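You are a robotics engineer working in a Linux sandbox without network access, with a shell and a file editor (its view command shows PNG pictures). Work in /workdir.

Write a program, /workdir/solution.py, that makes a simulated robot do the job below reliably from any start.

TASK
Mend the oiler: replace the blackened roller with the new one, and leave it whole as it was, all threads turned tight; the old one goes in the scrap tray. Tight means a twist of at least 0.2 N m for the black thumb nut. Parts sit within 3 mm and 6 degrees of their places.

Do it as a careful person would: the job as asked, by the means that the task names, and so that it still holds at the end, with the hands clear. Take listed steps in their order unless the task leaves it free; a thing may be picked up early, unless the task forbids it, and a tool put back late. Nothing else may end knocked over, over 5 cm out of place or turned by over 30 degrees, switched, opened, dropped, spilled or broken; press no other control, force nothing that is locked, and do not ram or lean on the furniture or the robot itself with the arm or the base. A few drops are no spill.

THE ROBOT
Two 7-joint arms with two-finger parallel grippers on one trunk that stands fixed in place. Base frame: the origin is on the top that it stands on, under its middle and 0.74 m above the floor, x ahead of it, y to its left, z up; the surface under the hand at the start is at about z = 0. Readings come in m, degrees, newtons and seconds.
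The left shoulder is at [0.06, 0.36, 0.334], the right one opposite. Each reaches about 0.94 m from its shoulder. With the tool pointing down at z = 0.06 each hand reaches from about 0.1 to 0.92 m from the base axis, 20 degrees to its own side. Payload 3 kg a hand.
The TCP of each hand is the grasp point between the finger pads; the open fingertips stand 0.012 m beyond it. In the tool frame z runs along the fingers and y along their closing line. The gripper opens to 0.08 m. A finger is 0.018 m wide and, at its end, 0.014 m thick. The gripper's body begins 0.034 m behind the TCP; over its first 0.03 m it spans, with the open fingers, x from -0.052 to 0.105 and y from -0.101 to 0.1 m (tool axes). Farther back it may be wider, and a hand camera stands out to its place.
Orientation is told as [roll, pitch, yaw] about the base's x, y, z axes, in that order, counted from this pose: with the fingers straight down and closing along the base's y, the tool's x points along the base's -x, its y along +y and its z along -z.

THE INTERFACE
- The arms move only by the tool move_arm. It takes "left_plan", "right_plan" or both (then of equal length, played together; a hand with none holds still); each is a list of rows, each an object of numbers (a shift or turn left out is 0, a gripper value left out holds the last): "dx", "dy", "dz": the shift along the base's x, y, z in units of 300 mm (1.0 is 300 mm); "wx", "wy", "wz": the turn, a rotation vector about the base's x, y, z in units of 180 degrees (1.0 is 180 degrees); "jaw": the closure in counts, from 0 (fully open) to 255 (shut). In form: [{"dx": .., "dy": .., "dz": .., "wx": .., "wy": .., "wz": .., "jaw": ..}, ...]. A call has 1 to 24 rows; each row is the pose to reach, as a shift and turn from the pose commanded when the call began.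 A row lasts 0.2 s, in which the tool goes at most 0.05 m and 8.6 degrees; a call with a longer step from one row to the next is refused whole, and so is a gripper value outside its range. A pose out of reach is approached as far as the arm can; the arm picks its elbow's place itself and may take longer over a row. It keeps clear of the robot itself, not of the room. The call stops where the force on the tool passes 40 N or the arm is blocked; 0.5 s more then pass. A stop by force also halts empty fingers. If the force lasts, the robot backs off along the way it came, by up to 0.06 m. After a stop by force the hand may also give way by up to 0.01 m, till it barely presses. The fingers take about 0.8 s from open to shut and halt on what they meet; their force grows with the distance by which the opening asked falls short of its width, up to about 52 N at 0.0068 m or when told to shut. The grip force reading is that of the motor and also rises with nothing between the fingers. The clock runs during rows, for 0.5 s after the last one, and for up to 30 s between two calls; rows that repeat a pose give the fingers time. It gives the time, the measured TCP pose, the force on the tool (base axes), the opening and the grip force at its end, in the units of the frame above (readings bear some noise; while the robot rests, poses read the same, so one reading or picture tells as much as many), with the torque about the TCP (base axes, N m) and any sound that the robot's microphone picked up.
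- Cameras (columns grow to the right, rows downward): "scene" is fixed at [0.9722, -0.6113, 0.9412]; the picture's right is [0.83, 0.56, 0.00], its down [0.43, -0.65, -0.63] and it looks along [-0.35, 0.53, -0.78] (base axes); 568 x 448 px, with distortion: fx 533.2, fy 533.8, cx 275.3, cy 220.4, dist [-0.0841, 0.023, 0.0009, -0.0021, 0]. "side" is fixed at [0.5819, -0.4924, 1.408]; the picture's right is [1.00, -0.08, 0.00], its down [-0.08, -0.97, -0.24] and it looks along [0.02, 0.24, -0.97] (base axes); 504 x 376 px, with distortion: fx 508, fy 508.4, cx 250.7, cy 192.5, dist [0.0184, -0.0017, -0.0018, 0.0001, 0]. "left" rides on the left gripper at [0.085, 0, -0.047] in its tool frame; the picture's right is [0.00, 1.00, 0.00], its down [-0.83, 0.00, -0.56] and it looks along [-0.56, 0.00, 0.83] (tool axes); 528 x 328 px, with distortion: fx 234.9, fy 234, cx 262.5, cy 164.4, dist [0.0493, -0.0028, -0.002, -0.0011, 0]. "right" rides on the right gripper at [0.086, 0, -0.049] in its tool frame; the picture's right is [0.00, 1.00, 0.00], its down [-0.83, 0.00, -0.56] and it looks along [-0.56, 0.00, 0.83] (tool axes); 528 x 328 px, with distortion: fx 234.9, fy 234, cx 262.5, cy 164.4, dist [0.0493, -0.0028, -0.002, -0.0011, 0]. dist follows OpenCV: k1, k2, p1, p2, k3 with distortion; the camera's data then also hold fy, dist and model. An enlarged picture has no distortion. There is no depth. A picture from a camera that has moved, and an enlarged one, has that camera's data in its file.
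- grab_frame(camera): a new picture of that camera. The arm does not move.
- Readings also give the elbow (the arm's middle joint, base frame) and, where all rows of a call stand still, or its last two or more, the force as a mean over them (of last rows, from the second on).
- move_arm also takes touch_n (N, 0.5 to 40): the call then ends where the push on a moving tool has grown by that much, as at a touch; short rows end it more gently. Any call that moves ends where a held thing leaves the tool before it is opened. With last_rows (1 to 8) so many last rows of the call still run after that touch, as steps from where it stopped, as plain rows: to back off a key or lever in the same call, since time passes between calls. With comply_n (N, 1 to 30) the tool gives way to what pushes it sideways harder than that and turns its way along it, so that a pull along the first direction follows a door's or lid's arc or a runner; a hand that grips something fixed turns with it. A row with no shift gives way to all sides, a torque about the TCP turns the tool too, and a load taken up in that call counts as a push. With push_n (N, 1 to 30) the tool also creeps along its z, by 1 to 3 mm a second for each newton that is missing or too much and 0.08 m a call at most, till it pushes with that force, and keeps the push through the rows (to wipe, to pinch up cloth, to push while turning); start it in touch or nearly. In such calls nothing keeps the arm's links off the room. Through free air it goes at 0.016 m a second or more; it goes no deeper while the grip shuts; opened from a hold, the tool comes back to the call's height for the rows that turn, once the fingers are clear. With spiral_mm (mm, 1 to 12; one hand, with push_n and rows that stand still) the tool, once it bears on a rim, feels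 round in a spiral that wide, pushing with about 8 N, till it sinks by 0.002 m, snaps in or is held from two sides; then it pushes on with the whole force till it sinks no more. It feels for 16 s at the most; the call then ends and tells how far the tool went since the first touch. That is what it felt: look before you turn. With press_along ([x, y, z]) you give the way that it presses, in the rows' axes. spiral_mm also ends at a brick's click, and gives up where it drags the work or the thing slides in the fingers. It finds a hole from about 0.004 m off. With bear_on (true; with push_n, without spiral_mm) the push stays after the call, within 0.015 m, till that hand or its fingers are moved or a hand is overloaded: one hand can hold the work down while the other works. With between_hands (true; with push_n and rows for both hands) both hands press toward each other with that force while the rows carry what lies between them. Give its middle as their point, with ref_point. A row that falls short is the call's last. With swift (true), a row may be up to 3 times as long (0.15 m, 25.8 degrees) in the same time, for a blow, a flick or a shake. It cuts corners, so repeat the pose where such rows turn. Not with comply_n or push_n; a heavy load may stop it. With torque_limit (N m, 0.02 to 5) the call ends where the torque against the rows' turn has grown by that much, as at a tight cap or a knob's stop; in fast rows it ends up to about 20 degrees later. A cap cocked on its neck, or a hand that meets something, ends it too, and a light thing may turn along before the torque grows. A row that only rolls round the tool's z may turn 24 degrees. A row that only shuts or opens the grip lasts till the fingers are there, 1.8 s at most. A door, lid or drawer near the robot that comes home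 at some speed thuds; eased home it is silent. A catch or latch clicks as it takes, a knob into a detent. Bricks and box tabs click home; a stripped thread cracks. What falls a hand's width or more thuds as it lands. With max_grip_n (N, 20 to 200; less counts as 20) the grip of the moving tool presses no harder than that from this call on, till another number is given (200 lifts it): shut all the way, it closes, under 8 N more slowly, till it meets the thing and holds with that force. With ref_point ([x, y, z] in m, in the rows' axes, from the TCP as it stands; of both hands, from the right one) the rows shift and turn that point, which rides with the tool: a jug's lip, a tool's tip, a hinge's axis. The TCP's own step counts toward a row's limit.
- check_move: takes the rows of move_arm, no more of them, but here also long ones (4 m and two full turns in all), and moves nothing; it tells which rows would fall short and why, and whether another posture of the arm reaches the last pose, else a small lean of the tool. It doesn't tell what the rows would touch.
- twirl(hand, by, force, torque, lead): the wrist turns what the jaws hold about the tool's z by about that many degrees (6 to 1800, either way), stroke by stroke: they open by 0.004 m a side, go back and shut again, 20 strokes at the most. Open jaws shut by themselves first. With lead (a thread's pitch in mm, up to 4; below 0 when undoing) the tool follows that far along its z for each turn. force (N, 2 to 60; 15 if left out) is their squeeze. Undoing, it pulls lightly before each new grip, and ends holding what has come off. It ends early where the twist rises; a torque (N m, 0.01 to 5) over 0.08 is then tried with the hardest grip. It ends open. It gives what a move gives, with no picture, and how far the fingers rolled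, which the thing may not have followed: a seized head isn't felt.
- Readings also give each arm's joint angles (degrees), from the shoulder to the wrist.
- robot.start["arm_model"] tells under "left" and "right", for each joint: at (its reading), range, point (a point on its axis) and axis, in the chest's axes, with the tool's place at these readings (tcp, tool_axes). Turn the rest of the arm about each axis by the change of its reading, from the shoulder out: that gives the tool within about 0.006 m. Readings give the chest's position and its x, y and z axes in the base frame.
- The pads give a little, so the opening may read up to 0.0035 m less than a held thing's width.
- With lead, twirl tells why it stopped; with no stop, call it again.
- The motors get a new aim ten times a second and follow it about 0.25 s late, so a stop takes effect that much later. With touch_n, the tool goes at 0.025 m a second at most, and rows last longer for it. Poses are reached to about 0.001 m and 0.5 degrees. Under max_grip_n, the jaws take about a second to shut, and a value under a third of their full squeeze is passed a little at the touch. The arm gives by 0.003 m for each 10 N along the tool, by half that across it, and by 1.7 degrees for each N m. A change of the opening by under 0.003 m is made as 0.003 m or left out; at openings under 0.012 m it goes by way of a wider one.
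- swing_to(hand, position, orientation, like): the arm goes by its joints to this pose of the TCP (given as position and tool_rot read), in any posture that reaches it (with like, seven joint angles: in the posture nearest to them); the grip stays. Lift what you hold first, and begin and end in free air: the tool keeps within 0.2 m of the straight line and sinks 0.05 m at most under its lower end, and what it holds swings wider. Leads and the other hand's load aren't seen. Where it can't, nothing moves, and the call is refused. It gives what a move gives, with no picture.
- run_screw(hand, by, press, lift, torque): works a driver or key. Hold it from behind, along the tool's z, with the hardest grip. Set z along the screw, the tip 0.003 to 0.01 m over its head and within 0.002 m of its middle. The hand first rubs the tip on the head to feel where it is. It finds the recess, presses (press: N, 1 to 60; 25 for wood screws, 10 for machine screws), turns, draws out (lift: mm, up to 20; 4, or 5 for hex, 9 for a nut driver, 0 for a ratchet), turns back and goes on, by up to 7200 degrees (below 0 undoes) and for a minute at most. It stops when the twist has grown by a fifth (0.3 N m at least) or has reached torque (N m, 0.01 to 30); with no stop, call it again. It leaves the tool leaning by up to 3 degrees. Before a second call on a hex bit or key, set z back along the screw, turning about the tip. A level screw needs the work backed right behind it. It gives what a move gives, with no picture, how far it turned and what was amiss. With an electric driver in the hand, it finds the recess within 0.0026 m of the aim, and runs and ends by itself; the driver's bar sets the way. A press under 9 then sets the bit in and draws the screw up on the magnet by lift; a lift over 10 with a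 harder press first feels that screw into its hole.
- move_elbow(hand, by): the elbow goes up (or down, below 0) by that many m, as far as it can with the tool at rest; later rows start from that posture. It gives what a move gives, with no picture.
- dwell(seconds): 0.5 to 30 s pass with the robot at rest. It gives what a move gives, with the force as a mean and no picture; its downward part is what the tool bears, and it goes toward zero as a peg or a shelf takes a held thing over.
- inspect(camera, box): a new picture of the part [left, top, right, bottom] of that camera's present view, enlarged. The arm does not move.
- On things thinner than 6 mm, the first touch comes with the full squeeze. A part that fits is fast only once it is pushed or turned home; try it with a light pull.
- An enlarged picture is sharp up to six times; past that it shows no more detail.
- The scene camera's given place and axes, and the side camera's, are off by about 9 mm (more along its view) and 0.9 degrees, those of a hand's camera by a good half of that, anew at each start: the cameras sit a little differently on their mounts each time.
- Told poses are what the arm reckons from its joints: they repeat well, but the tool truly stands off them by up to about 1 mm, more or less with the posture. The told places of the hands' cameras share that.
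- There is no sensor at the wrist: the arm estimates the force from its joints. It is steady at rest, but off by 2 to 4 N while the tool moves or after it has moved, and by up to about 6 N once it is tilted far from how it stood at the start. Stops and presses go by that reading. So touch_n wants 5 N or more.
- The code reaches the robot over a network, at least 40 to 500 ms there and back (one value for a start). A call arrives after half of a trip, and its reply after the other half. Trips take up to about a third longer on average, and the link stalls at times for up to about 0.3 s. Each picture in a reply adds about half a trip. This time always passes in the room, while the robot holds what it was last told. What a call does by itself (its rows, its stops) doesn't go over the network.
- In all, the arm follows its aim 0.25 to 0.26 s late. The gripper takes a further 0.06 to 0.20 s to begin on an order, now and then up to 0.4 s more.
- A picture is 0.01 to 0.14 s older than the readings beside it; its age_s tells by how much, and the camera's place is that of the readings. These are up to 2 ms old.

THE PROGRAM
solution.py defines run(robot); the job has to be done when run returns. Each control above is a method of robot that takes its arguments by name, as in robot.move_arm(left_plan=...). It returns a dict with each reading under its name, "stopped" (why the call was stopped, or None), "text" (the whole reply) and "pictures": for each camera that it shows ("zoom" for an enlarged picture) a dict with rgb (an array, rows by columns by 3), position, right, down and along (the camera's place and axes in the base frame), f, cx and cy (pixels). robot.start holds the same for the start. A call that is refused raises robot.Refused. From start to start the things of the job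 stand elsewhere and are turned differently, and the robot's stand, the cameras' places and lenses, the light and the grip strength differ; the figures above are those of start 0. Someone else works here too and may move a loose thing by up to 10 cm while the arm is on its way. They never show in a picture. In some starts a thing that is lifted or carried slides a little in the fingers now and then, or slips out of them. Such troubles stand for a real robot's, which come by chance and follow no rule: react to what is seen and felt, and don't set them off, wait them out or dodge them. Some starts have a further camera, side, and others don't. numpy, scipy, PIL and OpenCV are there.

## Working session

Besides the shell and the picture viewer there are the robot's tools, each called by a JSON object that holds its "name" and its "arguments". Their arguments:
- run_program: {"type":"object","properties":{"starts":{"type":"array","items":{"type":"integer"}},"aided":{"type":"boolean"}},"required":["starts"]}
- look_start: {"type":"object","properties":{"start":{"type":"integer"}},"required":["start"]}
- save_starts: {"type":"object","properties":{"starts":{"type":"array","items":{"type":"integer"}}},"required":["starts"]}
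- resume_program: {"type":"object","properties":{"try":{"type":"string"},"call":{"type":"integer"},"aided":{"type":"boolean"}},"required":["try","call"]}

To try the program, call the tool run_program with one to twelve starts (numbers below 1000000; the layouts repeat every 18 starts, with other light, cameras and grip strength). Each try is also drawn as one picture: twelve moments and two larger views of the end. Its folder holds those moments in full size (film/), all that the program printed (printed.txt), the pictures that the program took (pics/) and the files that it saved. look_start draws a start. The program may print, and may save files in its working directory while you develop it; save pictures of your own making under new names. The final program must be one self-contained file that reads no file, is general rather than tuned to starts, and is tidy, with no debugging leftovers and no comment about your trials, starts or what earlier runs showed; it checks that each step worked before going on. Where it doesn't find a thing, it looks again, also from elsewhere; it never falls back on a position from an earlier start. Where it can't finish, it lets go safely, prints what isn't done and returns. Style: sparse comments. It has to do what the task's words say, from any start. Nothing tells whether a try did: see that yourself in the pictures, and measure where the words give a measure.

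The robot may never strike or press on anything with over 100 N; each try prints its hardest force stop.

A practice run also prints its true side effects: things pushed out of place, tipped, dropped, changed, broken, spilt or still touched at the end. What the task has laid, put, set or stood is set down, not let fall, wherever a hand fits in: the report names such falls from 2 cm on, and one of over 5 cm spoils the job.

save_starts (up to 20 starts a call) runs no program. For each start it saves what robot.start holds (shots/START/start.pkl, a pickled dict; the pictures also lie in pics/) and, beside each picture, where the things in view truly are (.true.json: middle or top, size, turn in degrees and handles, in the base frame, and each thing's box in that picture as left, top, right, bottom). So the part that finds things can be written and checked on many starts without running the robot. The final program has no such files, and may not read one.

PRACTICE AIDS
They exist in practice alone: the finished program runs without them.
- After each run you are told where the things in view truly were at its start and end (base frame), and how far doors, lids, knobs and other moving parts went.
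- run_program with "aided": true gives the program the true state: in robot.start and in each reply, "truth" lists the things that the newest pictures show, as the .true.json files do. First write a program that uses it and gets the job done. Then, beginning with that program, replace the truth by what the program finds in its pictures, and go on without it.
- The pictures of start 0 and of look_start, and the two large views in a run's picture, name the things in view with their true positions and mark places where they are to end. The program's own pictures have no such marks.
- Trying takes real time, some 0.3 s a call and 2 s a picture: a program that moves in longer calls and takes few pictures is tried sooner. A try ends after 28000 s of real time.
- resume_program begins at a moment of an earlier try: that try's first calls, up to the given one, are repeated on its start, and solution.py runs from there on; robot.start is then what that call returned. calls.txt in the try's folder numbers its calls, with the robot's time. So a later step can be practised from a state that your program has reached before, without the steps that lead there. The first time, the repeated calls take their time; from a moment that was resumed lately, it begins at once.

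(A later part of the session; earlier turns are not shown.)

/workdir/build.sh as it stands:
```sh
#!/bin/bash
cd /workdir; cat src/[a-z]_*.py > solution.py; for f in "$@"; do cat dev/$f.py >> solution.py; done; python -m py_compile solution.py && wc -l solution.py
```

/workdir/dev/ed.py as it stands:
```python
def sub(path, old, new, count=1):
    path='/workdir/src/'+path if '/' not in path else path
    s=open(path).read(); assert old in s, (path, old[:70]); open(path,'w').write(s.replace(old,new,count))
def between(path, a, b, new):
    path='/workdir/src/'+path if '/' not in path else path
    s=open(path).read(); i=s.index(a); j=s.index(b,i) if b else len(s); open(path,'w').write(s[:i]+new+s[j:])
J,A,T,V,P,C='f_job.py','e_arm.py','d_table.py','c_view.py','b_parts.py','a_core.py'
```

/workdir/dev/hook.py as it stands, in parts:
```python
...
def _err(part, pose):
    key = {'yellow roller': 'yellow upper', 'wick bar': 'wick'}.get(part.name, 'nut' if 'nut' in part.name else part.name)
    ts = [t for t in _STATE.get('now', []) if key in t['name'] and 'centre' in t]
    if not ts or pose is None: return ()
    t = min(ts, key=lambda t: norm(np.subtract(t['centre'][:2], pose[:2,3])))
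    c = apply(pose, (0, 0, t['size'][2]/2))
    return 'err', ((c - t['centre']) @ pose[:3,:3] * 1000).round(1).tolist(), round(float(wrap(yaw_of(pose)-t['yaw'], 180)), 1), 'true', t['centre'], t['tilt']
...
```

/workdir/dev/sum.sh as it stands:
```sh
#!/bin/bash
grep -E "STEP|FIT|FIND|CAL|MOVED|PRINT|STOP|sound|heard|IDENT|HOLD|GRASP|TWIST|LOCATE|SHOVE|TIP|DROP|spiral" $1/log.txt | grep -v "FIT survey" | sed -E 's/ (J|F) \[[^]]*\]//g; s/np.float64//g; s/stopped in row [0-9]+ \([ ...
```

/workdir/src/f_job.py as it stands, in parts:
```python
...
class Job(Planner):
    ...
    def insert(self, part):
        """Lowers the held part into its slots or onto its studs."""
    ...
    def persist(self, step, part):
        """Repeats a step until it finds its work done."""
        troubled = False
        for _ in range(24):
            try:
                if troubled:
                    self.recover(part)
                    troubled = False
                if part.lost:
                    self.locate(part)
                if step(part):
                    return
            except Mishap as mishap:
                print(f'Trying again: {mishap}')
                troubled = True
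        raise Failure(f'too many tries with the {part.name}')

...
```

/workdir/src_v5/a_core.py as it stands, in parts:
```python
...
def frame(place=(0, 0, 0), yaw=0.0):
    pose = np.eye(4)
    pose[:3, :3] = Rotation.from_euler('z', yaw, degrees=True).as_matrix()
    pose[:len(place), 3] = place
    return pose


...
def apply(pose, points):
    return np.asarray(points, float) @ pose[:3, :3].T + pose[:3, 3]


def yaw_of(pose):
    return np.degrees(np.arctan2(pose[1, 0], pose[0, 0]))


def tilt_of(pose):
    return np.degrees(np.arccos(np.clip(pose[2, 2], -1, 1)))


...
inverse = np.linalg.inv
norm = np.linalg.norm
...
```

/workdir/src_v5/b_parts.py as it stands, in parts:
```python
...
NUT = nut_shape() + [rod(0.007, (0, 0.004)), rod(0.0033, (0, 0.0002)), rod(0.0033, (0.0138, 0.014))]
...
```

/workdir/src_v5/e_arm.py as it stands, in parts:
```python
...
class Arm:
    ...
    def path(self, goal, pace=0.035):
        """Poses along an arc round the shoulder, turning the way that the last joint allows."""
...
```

```bash
cd /workdir; for s in 126 127 129 130 138; do echo == $s; dev/sum.sh runs/034_start$s 170 | awk '/STEP (3|8) /{p=1} /STEP (4|9) /{p=0} p' | grep -E "DROP|IDENT|TIP|PRINT|SHOVE|STOP|MOVED" | sed 's/wick bar//; s/Trying again: //' | head -24; done
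```

```text
== 126
DROPPED  [-112.4, -146.2, 77.1, -55.6, 0.3, -75.1]
PRINT injected
   IDENT  0.68 [514.5, -314.7, 16.4, -88.7, -4.8, 104.0] tilt 89 err [0.4, -0.6, -0.3] 0.0 true [0.507, -0.317, 0.016] 87
127 323.1 take_off>park>travel>go [0.5258, -0.0098, 0.1645] [-0.3, -4.9, 149.6] Tz 0.14 op 0.0 39.5 STOP  the held thing left the tool
PRINT the part slipped out of the fingers
   IDENT  0.77 [538.1, -50.3, -0.3, -0.7, 0.5, 134.1] tilt 1 err [-0.9, -0.5, -0.8] 0.1 true [0.537, -0.05, 0.008] 0
DROPPED  [-133.6, 113.1, 108.6, 61.6, -0.2, -124.3]
PRINT injected
   IDENT  0.74 [474.1, -50.5, -0.1, -2.4, 0.2, 88.9] tilt 2 err [-0.5, -0.7, -0.7] -0.1 true [0.473, -0.05, 0.008] 0
483 999.1 put_in>pick>take>descend>lower [0.4734, -0.0258, 0.0281] [0.1, 0.0, 89.0] Tz 0.07 op 0.0359 0.1 STOP  touch
484 1000.2 put_in>pick>take>descend>lower [0.4735, -0.0259, 0.028] [0.1, 0.1, 89.0] Tz 0.03 op 0.0359 0.0 STOP  touch
PRINT the fingers did not get all the way down
   IDENT  0.69 [473.8, -50.3, 0.3, -0.7, 0.2, 89.0] tilt 1 err [-0.3, -0.7, -0.2] -0.0 true [0.473, -0.05, 0.008] 0
505 1056.1 put_in>pick>take>descend>lower [0.4728, -0.0655, 0.028] [0.5, -0.2, 88.7] Tz 0.05 op 0.0359 0.1 STOP  touch
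506 1057.3 put_in>pick>take>descend>lower [0.4729, -0.0653, 0.0279] [0.5, -0.2, 88.7] Tz 0.09 op 0.0359 0.0 STOP  touch
PRINT the fingers did not get all the way down
   IDENT  0.69 [474.1, -50.4, -0.0, -2.6, 0.2, 89.0] tilt 3 err [-0.4, -0.7, -0.6] -0.0 true [0.473, -0.05, 0.008] 0
   SHOVE  ([471.1, -140.1, 21.9, 0.0, -2.2, -5.0], [0.002, 0.1, 0.0])
PRINT the  first had to be pushed into the open
   IDENT  0.76 [481.5, 39.2, 0.2, -3.5, 0.2, 84.9] tilt 4 err [0.3, -1.0, -0.4] -0.1 true [0.48, 0.039, 0.008] 0
== 127
DROPPED  [-114.2, 193.6, 77.3, 57.4, -0.2, 88.1]
PRINT injected
   IDENT  0.76 [389.1, 333.8, 15.5, -179.8, -1.4, 88.1] tilt 179 err [0.9, -1.0, -0.0] -0.9 true [0.39, 0.333, 0.008] 180
   IDENT  0.75 [389.8, 334.6, 16.0, -178.2, 0.3, 88.6] tilt 178 err [1.5, -0.5, -0.5] -0.4 true [0.39, 0.333, 0.008] 180
   IDENT  0.71 [757.0, 379.0, 16.5, -175.0, 0.5, 40.2] tilt 175 err [1.3, -0.8, -1.0] 0.2 true [0.756, 0.378, 0.008] 180
173 456.4 take_off>park>set_down>lower [0.5256, 0.0103, 0.0684] [1.3, -37.8, 169.9] Tz -0.17 op 0.0228 52.6 STOP  touch
   IDENT  0.69 [468.2, 18.5, 28.1, 92.5, -19.5, 149.7] tilt 92 err [0.5, -0.4, 0.8] -0.3 true [0.472, 0.024, 0.028] 92
   IDENT  0.72 [538.4, 8.4, 12.9, 90.8, -0.3, 59.6] tilt 91 err [0.4, 0.8, -0.4] -0.4 true [0.545, 0.004, 0.012] 90
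   IDENT  0.7 [627.5, 378.9, 12.1, 91.6, -0.7, 14.3] tilt 92 err [-0.5, -0.1, -0.7] 0.3 true [0.63, 0.371, 0.012] 90
   TIP [634.9, 349.8, 22.0, 0.0, 0.0, -75.6]
PRINT the  first had to be rolled off its side
   IDENT  0.8 [623.1, 398.0, 0.3, 3.0, -0.6, 14.5] tilt 3 err [-0.7, 0.8, -0.3] 0.5 true [0.624, 0.397, 0.008] 0
DROPPED  [-166.8, 188.0, 111.3, -57.9, -0.1, -156.6]
PRINT injected
   IDENT  0.22 [432.1, 324.0, 240.9, 14.6, -3.0, -161.5] tilt 15
   IDENT  0.35 [595.1, 146.8, 76.2, -19.7, 4.6, 5.3] tilt 20
   IDENT  0.21 [435.0, 49.2, 15.4, -28.8, -14.7, 89.7] tilt 32
   IDENT  0.32 [593.9, 146.7, 75.8, -0.8, 4.9, -0.0] tilt 5
   IDENT  0.4 [601.3, 150.1, 74.0, -12.2, 1.1, 5.5] tilt 12
   IDENT  0.3 [559.9, 146.7, 95.5, -0.2, 8.0, -0.2] tilt 8
   IDENT  0.0 [437.1, 323.3, 234.7, -4.2, 2.3, -154.2] tilt 5
PRINT Stopped, as the  was not found. Not done: put in the wick bar
== 129
DROPPED  [-68.5, 156.3, 117.5, 56.1, 0.2, 72.2]
PRINT injected
   IDENT  0.7 [522.1, 314.8, 13.1, 92.8, 0.8, 11.8] tilt 93 err [-2.4, 0.7, 0.0] -0.2 true [0.526, 0.308, 0.012] 90
   TIP [528.2, 285.4, 22.0, 0.0, 0.0, -78.3]
PRINT the  first had to be rolled off its side
   MOVED wooden roller rest [0.446, 0.318, 0.016] [0.437, 0.33, 0.016]
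   IDENT  0.73 [500.6, 344.4, 11.1, 82.1, 0.3, 34.0] tilt 82 err [-2.3, 0.2, -0.6] -0.0 true [0.507, 0.339, 0.012] 81
148 419.7 take_off>pick>take>descend>lower [0.4802, 0.3203, 0.0243] [-7.9, 0.2, 33.9] Tz 0.16 op 0.0361 0.0 STOP  touch
149 421.2 take_off>pick>take>descend>lower [0.4806, 0.3208, 0.0242] [-7.9, 0.2, 33.9] Tz 0.12 op 0.0361 0.1 STOP  touch
PRINT the fingers did not get all the way down
   IDENT  0.67 [500.9, 344.3, 11.1, 80.9, 0.2, 34.1] tilt 81 err [-2.0, 0.3, -0.4] 0.1 true [0.507, 0.339, 0.012] 81
   IDENT  0.69 [599.5, 343.2, 11.0, 81.5, 0.1, 36.7] tilt 82 err [-2.1, 0.2, -0.6] -0.3 true [0.606, 0.338, 0.012] 81
   TIP [617.4, 319.2, 22.0, 0.0, 0.0, -53.2]
PRINT the  first had to be rolled off its side
   IDENT  0.75 [589.0, 357.2, -0.5, -0.8, 0.1, 36.6] tilt 1 err [-2.1, 0.7, -1.0] -0.4 true [0.591, 0.358, 0.008] 0
DROPPED  [-58.0, 126.2, 89.1, -67.7, 0.2, -76.5]
PRINT injected
   IDENT  0.75 [508.9, 259.1, 15.9, 179.5, 0.4, 107.6] tilt 179 err [-0.3, -2.2, -0.5] -0.4 true [0.511, 0.26, 0.008] 180
378 991.3 put_in>park>set_down>lower [0.5834, 0.3242, 0.0151] [-0.2, -0.3, -162.6] Tz -0.15 op 0.0232 44.4 STOP  touch
   IDENT  0.69 [583.0, 323.3, 16.2, -178.4, 0.2, 17.4] tilt 178
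401 1061.5 put_in>park>set_down>lower [0.4184, 0.2346, 0.0647] [-0.1, -42.5, 63.9] Tz -0.04 op 0.023 44.1 STOP  touch
   IDENT  0.66 [417.9, 234.8, 65.8, -120.2, 89.8, -57.2] tilt 90 err [0.2, 1.7, -0.4] 60.8 true [0.423, 0.241, 0.066] 90
   IDENT  0.56 [559.6, 326.7, 66.0, -12.6, 88.5, -17.1] tilt 88 err [-0.2, -1.1, -2.9] -5.1 true [0.57, 0.327, 0.066] 90
451 1203.8 put_in>park>set_down>lower [0.3584, 0.1898, 0.0151] [-0.5, 46.3, 40.4] Tz 0.14 op 0.0249 44.0 STOP  touch
== 130
105 246.1 take_off>pick>take>travel>go [0.5128, -0.2536, 0.192] [-33.2, 0.1, 50.9] Tz 0.02 op 0.0 39.0 STOP  the held thing left the tool
PRINT the part slipped out of the fingers
   IDENT  0.36 [596.2, -149.1, 81.1, 0.8, 0.9, 0.1] tilt 1
   IDENT  0.73 [822.0, -358.9, 15.6, 177.1, -0.5, 88.7] tilt 177 err [0.2, -0.6, -0.1] -0.3 true [0.823, -0.359, 0.008] 180
146 346.9 take_off>park>set_down>lower [0.5696, -0.339, 0.0159] [-0.2, -0.2, -1.1] Tz -0.03 op 0.023 49.9 STOP  touch
   IDENT  0.7 [569.5, -338.5, 16.4, 179.0, 0.2, -1.2] tilt 179
171 425.2 take_off>park>set_down>lower [0.5103, 0.0205, 0.0761] [0.1, -44.2, 178.1] Tz 0.16 op 0.023 50.2 STOP  touch
172 426.6 take_off>park>set_down>lower [0.5105, 0.0205, 0.0761] [0.1, -44.2, 178.1] Tz 0.14 op 0.023 50.2 STOP  touch
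   IDENT  0.62 [506.5, 21.2, 66.6, 15.0, 89.8, -164.6] tilt 90 err [-0.7, -0.2, -0.0] 16.4 true [0.499, 0.021, 0.066] 90
   IDENT  0.78 [359.6, -350.3, 0.4, 3.8, 0.1, 90.4] tilt 4 err [0.7, -0.1, -0.2] 0.4 true [0.36, -0.351, 0.008] 0
PRINT the  is no longer seen in its place
   IDENT  0.74 [309.8, -301.0, -0.3, 6.0, -0.2, 91.9] tilt 6 err [0.0, 0.3, -0.9] -0.1 true [0.311, -0.301, 0.008] 0
   IDENT  0.79 [310.2, -300.9, -0.7, 3.9, -0.4, 91.8] tilt 4 err [0.0, 0.2, -1.2] -0.2 true [0.311, -0.301, 0.008] 0
327 769.9 put_in>pick>take>descend>lower [0.3107, -0.2594, 0.0187] [0.3, 44.3, 92.2] Tz 0.11 op 0.0358 0.0 STOP  touch
333 783.3 put_in>park>set_down>lower [0.6155, -0.3385, 0.0188] [0.8, 44.6, 1.9] Tz -0.12 op 0.0235 50.1 STOP  touch
DROPPED  [-177.5, 68.3, 119.6, 66.6, -0.3, -125.9]
PRINT injected
   IDENT  0.77 [454.8, -106.6, 12.2, 11.5, 11.1, 50.7] tilt 16 err [0.4, 0.3, -0.6] -0.3 true [0.457, -0.107, 0.02] 17
   SHOVE  ([395.5, -184.2, 23.5, -0.0, 1.1, -5.0], [0.048, 0.058, 0.0])
373 880.4 put_in>pick>take>shove>descend>lower [0.3959, -0.1841, 0.0282] [0.0, 1.3, -5.0] Tz -0.07 op 0.0 38.5 STOP  touch
374 881.8 put_in>pick>take>shove>descend>lower [0.3959, -0.1841, 0.0282] [0.0, 1.3, -5.0] Tz -0.04 op 0.0 38.2 STOP  touch
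PRINT the fingers did not get all the way down
   IDENT  0.78 [454.5, -106.2, 12.9, 13.5, 11.0, 50.8] tilt 17 err [0.4, 0.7, -0.0] -0.2 true [0.457, -0.107, 0.02] 17
   SHOVE  ([394.3, -157.2, 20.8, 0.0, 28.7, 147.1], [0.071, 0.071, 0.0])
== 138
DROPPED  [-187.2, 140.3, 119.2, -66.8, 0.0, 65.4]
PRINT injected
   IDENT  0.83 [493.7, -43.1, -1.0, -0.7, -0.1, 93.9] tilt 1 err [-0.1, -0.6, -1.5] -0.1 true [0.493, -0.043, 0.008] 0
   IDENT  0.75 [493.3, -43.0, 0.1, 1.0, -0.2, 93.7] tilt 1 err [-0.1, -0.4, -0.4] -0.3 true [0.493, -0.043, 0.008] 0
DROPPED  [-57.6, 178.5, 108.8, -64.1, -0.1, 65.4]
PRINT injected
   IDENT  0.81 [535.0, 149.0, -0.4, -2.7, -0.9, 167.6] tilt 3 err [-1.1, 0.2, -0.8] -0.4 true [0.534, 0.149, 0.008] 0
   IDENT  0.77 [535.1, 149.2, -0.1, -2.0, -1.1, 167.4] tilt 2 err [-1.2, -0.1, -0.6] -0.6 true [0.534, 0.149, 0.008] 0
288 657.1 put_in>pick>take>descend>lower [0.4816, 0.16, 0.0937] [0.0, 39.8, 167.4] Tz -0.17 op 0.0358 0.0 STOP  touch
289 658.3 put_in>pick>take>descend>lower [0.4847, 0.1594, 0.0907] [0.0, 39.8, 167.4] Tz -0.12 op 0.0358 0.0 STOP  touch
290 659.7 put_in>pick>take>descend>lower [0.4905, 0.1579, 0.0822] [-0.2, 39.7, 167.4] Tz -0.26 op 0.0358 0.0 STOP  touch
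291 661.2 put_in>pick>take>descend>lower [0.4978, 0.1564, 0.0751] [-0.8, 39.6, 167.1] Tz -0.41 op 0.0358 0.1 STOP  touch
PRINT the fingers did not get all the way down
   MOVED oiler leaflet [0.672, 0.222, 0.133] [0.677, 0.23, 0.133]
   IDENT  0.77 [535.2, 148.4, -0.5, 1.3, -0.5, 167.4] tilt 1 err [-1.3, 0.2, -1.0] -0.6 true [0.534, 0.149, 0.008] 0
313 720.0 put_in>pick>take>descend>lower [0.4872, 0.1585, 0.0446] [-0.2, 34.9, 167.4] Tz -0.23 op 0.0358 0.1 STOP  touch
314 721.7 put_in>pick>take>descend>lower [0.4979, 0.1561, 0.0291] [0.0, 34.9, 167.5] Tz -0.27 op 0.0358 0.0 STOP  touch
321 738.6 put_in>park>set_down>lower [0.5858, -0.3552, 0.0189] [0.0, 35.9, 32.3] Tz 0.11 op 0.0234 44.6 STOP  touch
335 759.4 put_in>pick>take>lift>rise>go [0.5545, -0.375, 0.1653] [-0.1, 0.2, 32.0] Tz -0.08 op 0.0 31.5 STOP  the held thing left the tool
PRINT the part slipped out of the fingers
   IDENT  0.77 [561.0, -370.9, 1.9, -7.8, -0.2, 47.3] tilt 8 err [0.6, -1.2, 1.2] 0.3 true [0.559, -0.37, 0.008] 0
   MOVED oiler leaflet [0.677, 0.23, 0.133] [0.691, 0.245, 0.133]
359 822.1 put_in>insert>lower [0.5991, -0.1447, 0.1005] [0.1, -2.2, -179.8] Tz 0.1 op 0.0234 45.1 STOP  touch
360 823.5 put_in>insert>lower [0.5987, -0.145, 0.1] [-0.1, -2.4, -179.8] Tz 0.02 op 0.0234 45.6 STOP  touch
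```

```bash
cd /workdir; python3 - <<'E'
import sys; sys.path.insert(0,'dev')
from ed import *
between(P,"        if tilt_of(pose) < (12 if self.shape is NUT else 4):","        self.pose, self.lost = pose, False",'''        middle, error = apply(pose, (0, 0, self.middle)), inverse(self.seat) @ pose
        if tilt_of(pose) < 12 and abs(pose[2, 3]) < 0.003:
            pose = frame(middle[:2], yaw_of(pose))
        elif tilt_of(pose) < (12 if self.shape is NUT else 4):
            if norm(error[:3, 3]) < 0.004 and (self.shape is NUT or abs(error[1, 0]) < 0.07):
                pose = self.seat
            elif self.shape is NUT:
                pose = frame(middle - (0, 0, self.middle))
''')
E
./build.sh hook; awk 'length>125{print FILENAME": "FNR": "length}' src/*.py
```

```text
1565 solution.py
src/f_job.py: 188: 128
```

{"name": "run_program", "arguments": {"starts": [132,133,134,135,136,139,140,141,142,143], "aided": true}}

```text
start 132: the program ran to its end; ended at 781 s after 406 calls; force stops 0; side effects: none; picture: runs/035_start132/film.png
truly, at the start (base frame, m): new roller middle [0.582, -0.203, 0.015], turned 5.0 degrees; yellow upper roller middle [0.5, -0.145, 0.06], turned 0.0 degrees; red wick bar middle [0.5, -0.145, 0.082], turned 0.0 degrees; oiler bridge middle [0.5, -0.145, 0.115], turned 0.0 degrees; black thumb nut middle [0.443, -0.163, 0.107], turned 0.0 degrees; black thumb nut middle [0.557, -0.127, 0.107], turned 0.0 degrees; blackened roller middle [0.5, -0.145, 0.03], turned 0.0 degrees; scrap tray top [0.765, -0.03, 0.004], turned 0.0 degrees; oiler leaflet middle [0.505, 0.209, 0.133], turned -4.0 degrees; wooden roller rest middle [0.74, -0.16, 0.016], turned 0.0 degrees
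truly, at the end (base frame, m): new roller middle [0.5, -0.145, 0.03], turned 0.0 degrees; yellow upper roller middle [0.5, -0.145, 0.06], turned 0.0 degrees; red wick bar middle [0.5, -0.145, 0.082], turned 0.0 degrees; oiler bridge middle [0.501, -0.145, 0.115], turned 0.0 degrees; black thumb nut middle [0.443, -0.163, 0.107], turned 7.0 degrees; black thumb nut middle [0.557, -0.127, 0.107], turned -8.0 degrees; blackened roller middle [0.764, -0.029, 0.019], turned 0.0 degrees; scrap tray top [0.765, -0.03, 0.004], turned 0.0 degrees; grey parts tray middle [0.235, -0.075, 0.008], turned 0.0 degrees; wooden roller rest middle [0.74, -0.16, 0.016], turned 0.0 degrees; oiler leaflet middle [0.505, 0.209, 0.133], turned -4.0 degrees
[231 456.5] the part slipped out of the fingers
end 406 780.6

start 133: the program ran to its end; ended at 1055 s after 496 calls; force stops 0; side effects: none; picture: runs/035_start133/film.png
truly, at the start (base frame, m): new roller middle [0.677, -0.231, 0.015], turned -145.0 degrees; yellow upper roller middle [0.6, -0.145, 0.06], turned 0.0 degrees; red wick bar middle [0.6, -0.145, 0.082], turned 0.0 degrees; oiler bridge middle [0.6, -0.145, 0.115], turned 0.0 degrees; black thumb nut middle [0.543, -0.163, 0.107], turned 0.0 degrees; black thumb nut middle [0.657, -0.127, 0.107], turned 0.0 degrees; blackened roller middle [0.6, -0.145, 0.03], turned 0.0 degrees; scrap tray top [0.865, -0.03, 0.004], turned 0.0 degrees; oiler leaflet middle [0.662, 0.199, 0.133], turned 10.0 degrees; scrap tray middle [0.865, -0.03, 0.015], turned 0.0 degrees
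truly, at the end (base frame, m): new roller middle [0.6, -0.145, 0.03], turned -180.0 degrees; yellow upper roller middle [0.601, -0.145, 0.06], turned 0.0 degrees; red wick bar middle [0.6, -0.145, 0.082], turned 0.0 degrees; oiler bridge middle [0.6, -0.145, 0.115], turned 0.0 degrees; black thumb nut middle [0.543, -0.163, 0.107], turned 71.0 degrees; black thumb nut middle [0.657, -0.127, 0.107], turned 33.0 degrees; blackened roller middle [0.855, -0.029, 0.019], turned -180.0 degrees; scrap tray top [0.865, -0.03, 0.004], turned 0.0 degrees; grey parts tray middle [0.335, -0.075, 0.008], turned 0.0 degrees; wooden roller rest middle [0.84, -0.16, 0.016], turned 0.0 degrees; oiler leaflet middle [0.662, 0.199, 0.133], turned 10.0 degrees
[214 486.5] the part slipped out of the fingers
[318 670.6] the part slipped out of the fingers
end 496 1055.0

start 134: the program ran to its end; ended at 772 s after 414 calls; force stops 0; side effects: none; picture: runs/035_start134/film.png
truly, at the start (base frame, m): new roller middle [0.581, -0.211, 0.015], turned -11.0 degrees; yellow upper roller middle [0.55, -0.145, 0.06], turned 0.0 degrees; red wick bar middle [0.55, -0.145, 0.082], turned 0.0 degrees; oiler bridge middle [0.55, -0.145, 0.115], turned 0.0 degrees; black thumb nut middle [0.493, -0.163, 0.107], turned 0.0 degrees; black thumb nut middle [0.607, -0.127, 0.107], turned 0.0 degrees; blackened roller middle [0.55, -0.145, 0.03], turned 0.0 degrees; scrap tray top [0.815, -0.03, 0.004], turned 0.0 degrees; oiler leaflet middle [0.465, 0.169, 0.133], turned 0.0 degrees; wooden roller rest middle [0.79, -0.16, 0.016], turned 0.0 degrees; grey parts tray middle [0.285, -0.075, 0.008], turned 0.0 degrees
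truly, at the end (base frame, m): new roller middle [0.55, -0.145, 0.03], turned -180.0 degrees; yellow upper roller middle [0.55, -0.145, 0.06], turned 0.0 degrees; red wick bar middle [0.55, -0.145, 0.082], turned 0.0 degrees; oiler bridge middle [0.551, -0.145, 0.115], turned 0.0 degrees; black thumb nut middle [0.493, -0.163, 0.107], turned 7.0 degrees; black thumb nut middle [0.607, -0.127, 0.107], turned 83.0 degrees; blackened roller middle [0.805, -0.028, 0.019], turned 0.0 degrees; scrap tray top [0.815, -0.03, 0.004], turned 0.0 degrees; grey parts tray middle [0.285, -0.075, 0.008], turned 0.0 degrees; oiler leaflet middle [0.465, 0.169, 0.133], turned 0.0 degrees; wooden roller rest middle [0.79, -0.16, 0.016], turned 0.0 degrees
[142 311.5] the blackened roller is no longer seen in its place
end 414 772.4

start 135: the program ran to its end; ended at 906 s after 419 calls; force stops 0; side effects: none; picture: runs/035_start135/film.png
truly, at the start (base frame, m): new roller middle [0.575, -0.063, 0.015], turned 143.0 degrees; yellow upper roller middle [0.5, -0.145, 0.06], turned 0.0 degrees; red wick bar middle [0.5, -0.145, 0.082], turned 0.0 degrees; oiler bridge middle [0.5, -0.145, 0.115], turned 0.0 degrees; black thumb nut middle [0.443, -0.163, 0.107], turned 0.0 degrees; black thumb nut middle [0.557, -0.127, 0.107], turned 0.0 degrees; blackened roller middle [0.5, -0.145, 0.03], turned 0.0 degrees; scrap tray top [0.765, -0.03, 0.004], turned 0.0 degrees; oiler leaflet middle [0.518, 0.227, 0.133], turned 11.0 degrees; wooden roller rest middle [0.74, -0.16, 0.016], turned 0.0 degrees; scrap tray middle [0.765, -0.03, 0.015], turned 0.0 degrees
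truly, at the end (base frame, m): new roller middle [0.501, -0.145, 0.03], turned 0.0 degrees; yellow upper roller middle [0.5, -0.145, 0.06], turned 0.0 degrees; red wick bar middle [0.501, -0.145, 0.082], turned 0.0 degrees; oiler bridge middle [0.501, -0.145, 0.115], turned 0.0 degrees; black thumb nut middle [0.443, -0.163, 0.107], turned -52.0 degrees; black thumb nut middle [0.557, -0.127, 0.107], turned -10.0 degrees; blackened roller middle [0.765, -0.029, 0.019], turned 0.0 degrees; scrap tray top [0.765, -0.03, 0.004], turned 0.0 degrees; grey parts tray middle [0.235, -0.075, 0.008], turned 0.0 degrees; wooden roller rest middle [0.74, -0.16, 0.016], turned 0.0 degrees; oiler leaflet middle [0.518, 0.227, 0.133], turned 11.0 degrees
end 419 905.7

start 136: the program ran to its end; ended at 903 s after 414 calls; force stops 0; side effects: none; picture: runs/035_start136/film.png
truly, at the start (base frame, m): new roller middle [0.608, -0.248, 0.015], turned -175.0 degrees; yellow upper roller middle [0.5, -0.145, 0.06], turned 0.0 degrees; oiler bridge middle [0.5, -0.145, 0.115], turned 0.0 degrees; black thumb nut middle [0.443, -0.163, 0.107], turned 0.0 degrees; black thumb nut middle [0.557, -0.127, 0.107], turned 0.0 degrees; blackened roller middle [0.5, -0.145, 0.03], turned 0.0 degrees; scrap tray top [0.765, -0.03, 0.004], turned 0.0 degrees; oiler leaflet middle [0.422, 0.22, 0.133], turned 14.0 degrees; scrap tray middle [0.765, -0.03, 0.015], turned 0.0 degrees; wooden roller rest middle [0.74, -0.16, 0.016], turned 0.0 degrees
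truly, at the end (base frame, m): new roller middle [0.5, -0.145, 0.03], turned 180.0 degrees; yellow upper roller middle [0.5, -0.145, 0.06], turned 0.0 degrees; oiler bridge middle [0.5, -0.144, 0.115], turned 0.0 degrees; black thumb nut middle [0.443, -0.163, 0.107], turned 128.0 degrees; black thumb nut middle [0.557, -0.127, 0.107], turned 84.0 degrees; blackened roller middle [0.766, -0.028, 0.019], turned 0.0 degrees; scrap tray top [0.765, -0.03, 0.004], turned 0.0 degrees; grey parts tray middle [0.235, -0.075, 0.008], turned 0.0 degrees; wooden roller rest middle [0.74, -0.16, 0.016], turned 0.0 degrees; oiler leaflet middle [0.422, 0.22, 0.133], turned 14.0 degrees
[119 299.3] the part slipped out of the fingers
[317 685.5] the first thumb nut is no longer seen in its place
end 414 902.5

start 139: the program ran to its end; ended at 933 s after 475 calls; force stops 0; side effects: none; picture: runs/035_start139/film.png
truly, at the start (base frame, m): new roller middle [0.632, -0.064, 0.015], turned 31.0 degrees; yellow upper roller middle [0.6, -0.145, 0.06], turned 0.0 degrees; red wick bar middle [0.6, -0.145, 0.082], turned 0.0 degrees; oiler bridge middle [0.6, -0.145, 0.115], turned 0.0 degrees; black thumb nut middle [0.543, -0.163, 0.107], turned 0.0 degrees; black thumb nut middle [0.657, -0.127, 0.107], turned 0.0 degrees; blackened roller middle [0.6, -0.145, 0.03], turned 0.0 degrees; scrap tray top [0.865, -0.03, 0.004], turned 0.0 degrees; oiler leaflet middle [0.674, 0.2, 0.133], turned -1.0 degrees; grey parts tray middle [0.335, -0.075, 0.008], turned 0.0 degrees
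truly, at the end (base frame, m): new roller middle [0.601, -0.145, 0.03], turned 0.0 degrees; yellow upper roller middle [0.6, -0.145, 0.06], turned 0.0 degrees; oiler bridge middle [0.601, -0.145, 0.115], turned 0.0 degrees; black thumb nut middle [0.543, -0.163, 0.107], turned 12.0 degrees; black thumb nut middle [0.657, -0.127, 0.107], turned 82.0 degrees; blackened roller middle [0.856, -0.029, 0.019], turned 0.0 degrees; scrap tray top [0.865, -0.03, 0.004], turned 0.0 degrees; grey parts tray middle [0.335, -0.075, 0.008], turned 0.0 degrees; wooden roller rest middle [0.84, -0.16, 0.016], turned 0.0 degrees; oiler leaflet middle [0.674, 0.2, 0.133], turned -1.0 degrees
[101 234.0] the part slipped out of the fingers
[162 363.7] the blackened roller is no longer seen in its place
[297 601.2] the part slipped out of the fingers
end 475 933.2

start 140: the program ran to its end; ended at 716 s after 369 calls; force stops 0; side effects: none; picture: runs/035_start140/film.png
truly, at the start (base frame, m): new roller middle [0.578, 0.226, 0.015], turned -126.0 degrees; yellow upper roller middle [0.495, 0.15, 0.06], turned 90.0 degrees; red wick bar middle [0.495, 0.15, 0.082], turned 90.0 degrees; oiler bridge middle [0.495, 0.15, 0.115], turned 90.0 degrees; black thumb nut middle [0.513, 0.093, 0.107], turned 90.0 degrees; black thumb nut middle [0.477, 0.207, 0.107], turned 90.0 degrees; blackened roller middle [0.495, 0.15, 0.03], turned 90.0 degrees; scrap tray top [0.38, 0.415, 0.004], turned 90.0 degrees; wooden roller rest middle [0.51, 0.39, 0.016], turned 90.0 degrees; scrap tray middle [0.38, 0.415, 0.015], turned 90.0 degrees; grey parts tray middle [0.425, -0.115, 0.008], turned 90.0 degrees
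truly, at the end (base frame, m): new roller middle [0.495, 0.149, 0.03], turned -90.0 degrees; yellow upper roller middle [0.495, 0.15, 0.06], turned 90.0 degrees; red wick bar middle [0.495, 0.15, 0.082], turned 90.0 degrees; oiler bridge middle [0.495, 0.15, 0.115], turned 90.0 degrees; black thumb nut middle [0.513, 0.093, 0.107], turned 130.0 degrees; black thumb nut middle [0.477, 0.207, 0.107], turned 8.0 degrees; blackened roller middle [0.378, 0.415, 0.019], turned 90.0 degrees; scrap tray top [0.38, 0.415, 0.004], turned 90.0 degrees; grey parts tray middle [0.425, -0.115, 0.008], turned 90.0 degrees; oiler leaflet middle [0.166, 0.026, 0.133], turned 92.0 degrees; wooden roller rest middle [0.51, 0.39, 0.016], turned 90.0 degrees
end 369 716.2

start 141: the program ran to its end; ended at 728 s after 388 calls; force stops 0; side effects: none; picture: runs/035_start141/film.png
truly, at the start (base frame, m): new roller middle [0.619, -0.24, 0.015], turned -37.0 degrees; yellow upper roller middle [0.6, -0.145, 0.06], turned 0.0 degrees; oiler bridge middle [0.6, -0.145, 0.115], turned 0.0 degrees; black thumb nut middle [0.543, -0.163, 0.107], turned 0.0 degrees; black thumb nut middle [0.657, -0.127, 0.107], turned 0.0 degrees; blackened roller middle [0.6, -0.145, 0.03], turned 0.0 degrees; scrap tray top [0.798, -0.058, 0.004], turned -175.0 degrees; oiler leaflet middle [0.657, 0.238, 0.133], turned 4.0 degrees
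truly, at the end (base frame, m): new roller middle [0.599, -0.145, 0.03], turned -180.0 degrees; yellow upper roller middle [0.599, -0.145, 0.06], turned 0.0 degrees; oiler bridge middle [0.6, -0.145, 0.115], turned 0.0 degrees; black thumb nut middle [0.543, -0.163, 0.107], turned 162.0 degrees; black thumb nut middle [0.657, -0.127, 0.107], turned -11.0 degrees; blackened roller middle [0.787, -0.058, 0.019], turned -175.0 degrees; scrap tray top [0.798, -0.058, 0.004], turned -175.0 degrees; grey parts tray middle [0.335, -0.075, 0.008], turned 0.0 degrees; scrap tray middle [0.798, -0.058, 0.015], turned -175.0 degrees; wooden roller rest middle [0.84, -0.16, 0.016], turned 0.0 degrees
end 388 728.0

start 142: the program ran to its end; ended at 789 s after 363 calls; force stops 0; side effects: none; picture: runs/035_start142/film.png
truly, at the start (base frame, m): new roller middle [0.606, -0.243, 0.015], turned -17.0 degrees; yellow upper roller middle [0.5, -0.145, 0.06], turned 0.0 degrees; oiler bridge middle [0.5, -0.145, 0.115], turned 0.0 degrees; black thumb nut middle [0.443, -0.163, 0.107], turned 0.0 degrees; black thumb nut middle [0.557, -0.127, 0.107], turned 0.0 degrees; blackened roller middle [0.5, -0.145, 0.03], turned 0.0 degrees; scrap tray top [0.765, -0.03, 0.004], turned 0.0 degrees; oiler leaflet middle [0.517, 0.198, 0.133], turned -8.0 degrees; scrap tray middle [0.765, -0.03, 0.015], turned 0.0 degrees; wooden roller rest middle [0.74, -0.16, 0.016], turned 0.0 degrees
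truly, at the end (base frame, m): new roller middle [0.5, -0.145, 0.03], turned 180.0 degrees; yellow upper roller middle [0.499, -0.145, 0.06], turned 0.0 degrees; oiler bridge middle [0.5, -0.145, 0.115], turned 0.0 degrees; black thumb nut middle [0.443, -0.163, 0.107], turned 36.0 degrees; black thumb nut middle [0.557, -0.127, 0.107], turned 39.0 degrees; blackened roller middle [0.756, -0.029, 0.019], turned 179.0 degrees; scrap tray top [0.765, -0.03, 0.004], turned 0.0 degrees; grey parts tray middle [0.235, -0.075, 0.008], turned 0.0 degrees; wooden roller rest middle [0.74, -0.16, 0.016], turned 0.0 degrees; oiler leaflet middle [0.517, 0.198, 0.133], turned -8.0 degrees
end 363 789.0

start 143: the program ran to its end; ended at 865 s after 432 calls; force stops 0; side effects: none; picture: runs/035_start143/film.png
truly, at the start (base frame, m): new roller middle [0.774, -0.366, 0.015], turned -148.0 degrees; yellow upper roller middle [0.5, -0.145, 0.06], turned 0.0 degrees; oiler bridge middle [0.5, -0.145, 0.115], turned 0.0 degrees; black thumb nut middle [0.443, -0.163, 0.107], turned 0.0 degrees; black thumb nut middle [0.557, -0.127, 0.107], turned 0.0 degrees; blackened roller middle [0.5, -0.145, 0.03], turned 0.0 degrees; scrap tray top [0.765, -0.03, 0.004], turned 0.0 degrees; oiler leaflet middle [0.487, 0.228, 0.133], turned -17.0 degrees; scrap tray middle [0.765, -0.03, 0.015], turned 0.0 degrees
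truly, at the end (base frame, m): new roller middle [0.501, -0.144, 0.03], turned 180.0 degrees; yellow upper roller middle [0.5, -0.146, 0.06], turned 0.0 degrees; oiler bridge middle [0.5, -0.146, 0.115], turned 0.0 degrees; black thumb nut middle [0.443, -0.163, 0.107], turned 8.0 degrees; black thumb nut middle [0.557, -0.127, 0.107], turned 23.0 degrees; blackened roller middle [0.766, -0.028, 0.019], turned 0.0 degrees; scrap tray top [0.765, -0.03, 0.004], turned 0.0 degrees; grey parts tray middle [0.235, -0.075, 0.008], turned 0.0 degrees; wooden roller rest middle [0.722, -0.216, 0.016], turned -3.0 degrees; oiler leaflet middle [0.487, 0.228, 0.133], turned -17.0 degrees
[88 222.8] the part slipped out of the fingers
[184 425.6] the part slipped out of the fingers
[214 478.3] the new roller did not go in
end 432 865.1
```

```bash
cd /workdir; for s in 132 133 134 135 136 139 140 141 142 143; do echo -n "$s: "; grep TWIST runs/035_start$s/log.txt | awk '{if($2>0.01)a=$3; else printf "%.2f ", $3-a} END{print ""}'; done; for s in 134 139; do echo == $s; dev/sum.sh runs/035_start$s 170 | grep -B5 -A3 "no longer seen"; done; echo == 143;  dev/sum.sh runs/035_start143 170 | grep -B8 -A6 "did not go in"
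```

```text
132: 0.18 0.15 
133: 0.19 0.25 
134: 0.24 0.26 
135: 0.26 0.25 
136: 0.27 0.27 
139: 0.27 0.24 
140: 0.20 0.33 
141: 0.24 0.19 
142: 0.26 0.23 
143: 0.20 0.19 
== 134
   HOLD blackened roller [0.7, -0.1, -0.2, -0.0, 0.6, -0.1] err [0.9, -0.0, -0.1] -0.3 true [0.445, -0.012, 0.161] 0
   GRASP blackened roller [-32.0, 0.0, 18.0, 0.0, 0.0, 0.0] hand [444.9, -43.2, 18.0, 0.0, 0.0, 90.1]
   FIT confirm blackened roller 0.89 delta [0.3, 0.2, 0.0, 0.0, 0.0, -0.0] err [1.1, 0.3, -0.0] 0.0 true [0.445, -0.012, 0.015] 0
   GRASP blackened roller [-32.0, 0.0, 24.0, 0.0, 0.0, 0.0] hand [444.7, -42.9, 24.0, 0.0, 0.0, 90.0]
   FIT confirm blackened roller 0.26 delta [-1.2, 1.6, 0.0, 0.0, 0.0, -1.0] err [30.9, 58.5, -0.0] 71.0 true [0.501, -0.044, 0.015] 106
PRINT Trying again: the blackened roller is no longer seen in its place
LOCATE blackened roller call 144
   IDENT blackened roller 0.89 [500.7, -44.2, -0.6, -3.2, 0.5, 18.1] tilt 3 err [-0.2, 0.8, -0.6] 0.1 true [0.501, -0.044, 0.015] 106
   GRASP blackened roller [32.0, 0.0, 18.0, 0.0, 0.0, 0.0] hand [531.0, -33.4, 18.0, 0.0, 0.0, 18.1]
== 139
154 353.4 throw_out>park>set_down>lower [0.4802, -0.386, 0.0183] [0.0, -0.6, 0.0] Tz 0.05 op 0.029 41.5 STOP  touch
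   GRASP blackened roller [30.0, 0.0, 18.0, 0.0, 15.0, -0.0] hand [523.2, -386.2, 18.0, 0.0, 15.0, -0.1]
   FIT confirm blackened roller 0.79 delta [-1.2, 0.2, 0.0, 0.0, 0.0, -0.1] err [-1.0, 0.0, -0.0] -0.2 true [0.493, -0.386, 0.015] 0
   GRASP blackened roller [30.0, 0.0, 18.0, -0.0, 15.0, -0.0] hand [522.0, -386.1, 18.0, 0.0, 15.0, -0.2]
   FIT confirm blackened roller 0.2 delta [-1.7, -1.8, 0.0, 0.0, 0.0, 0.3] err [-81.7, 13.3, -0.0] 12.1 true [0.572, -0.401, 0.015] 63
PRINT Trying again: the blackened roller is no longer seen in its place
LOCATE blackened roller call 164
   IDENT blackened roller 0.76 [570.3, -401.9, -1.2, 1.3, -0.8, 167.8] tilt 2 err [1.2, 0.9, -1.2] -0.2 true [0.572, -0.401, 0.015] 63
   IDENT blackened roller 0.67 [569.6, -402.8, -2.9, -5.5, 1.2, -12.5] tilt 6 err [-1.6, -0.6, -3.0] -0.5 true [0.572, -0.401, 0.015] 63
== 143
   IDENT new roller 0.89 [346.3, -279.7, 1.0, 16.8, -0.1, 165.2] tilt 17 err [-0.0, -1.4, 0.8] 0.2 true [0.347, -0.277, 0.015] 150
   GRASP new roller [12.0, -0.0, 18.0, 0.0, 0.0, 180.0] hand [359.0, -278.5, 18.0, 0.0, 0.0, 165.2]
   FIT confirm new roller 0.88 delta [-0.3, -0.5, 0.0, 0.0, 0.0, 0.0] err [-0.3, 1.1, 0.0] 0.2 true [0.347, -0.277, 0.015] 150
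   GRASP new roller [12.0, -0.0, 18.0, 0.0, 0.0, 180.0] hand [358.6, -278.9, 18.0, 0.0, 0.0, 165.2]
   FIT confirm new roller 0.84 delta [-0.0, -0.6, 0.0, 0.0, 0.0, -0.0] err [-0.3, 0.6, -0.0] 0.2 true [0.347, -0.277, 0.015] 150
   HOLD new roller [0.4, -0.1, 0.5, -0.0, 1.6, -0.2] err [-0.0, 0.1, 0.2] -0.1 true [0.5, -0.144, 0.115] 150
213 477.0 put_in>insert>lower [0.5134, -0.1445, 0.0379] [0.1, -1.6, -180.0] Tz -0.2 op 0.029 38.4 STOP  touch
214 478.3 put_in>insert>lower [0.5135, -0.1446, 0.0379] [0.1, -1.4, -180.0] Tz -0.07 op 0.029 38.5 STOP  touch
PRINT Trying again: the new roller did not go in
   HOLD new roller [-0.6, -0.1, -4.1, -0.0, 0.5, 0.0] err [0.6, 0.2, -0.2] -0.0 true [0.501, -0.144, 0.111] 143
222 491.6 put_in>insert>lower [0.5127, -0.1444, 0.038] [0.1, -1.9, -180.0] Tz -0.21 op 0.029 37.9 STOP  touch
   FIT seat_offset new roller 0.89 delta [1.7, 0.5, 3.0, 0.0, -3.0, -0.3] err [0.5, 0.4, 3.0] -0.4 true [0.501, -0.144, 0.03] 143
STEP 7 yellow roller put_in call 225
   GRASP yellow roller [8.0, -0.0, 18.0, 0.0, 0.0, 180.0] hand [441.5, -354.1, 18.0, 0.0, 0.0, 179.7]
   FIT confirm yellow roller 0.87 delta [0.2, 1.0, 0.0, 0.0, 0.0, -0.0] err [0.8, 0.9, 0.0] -0.3 true [0.433, -0.354, 0.015] 0
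```

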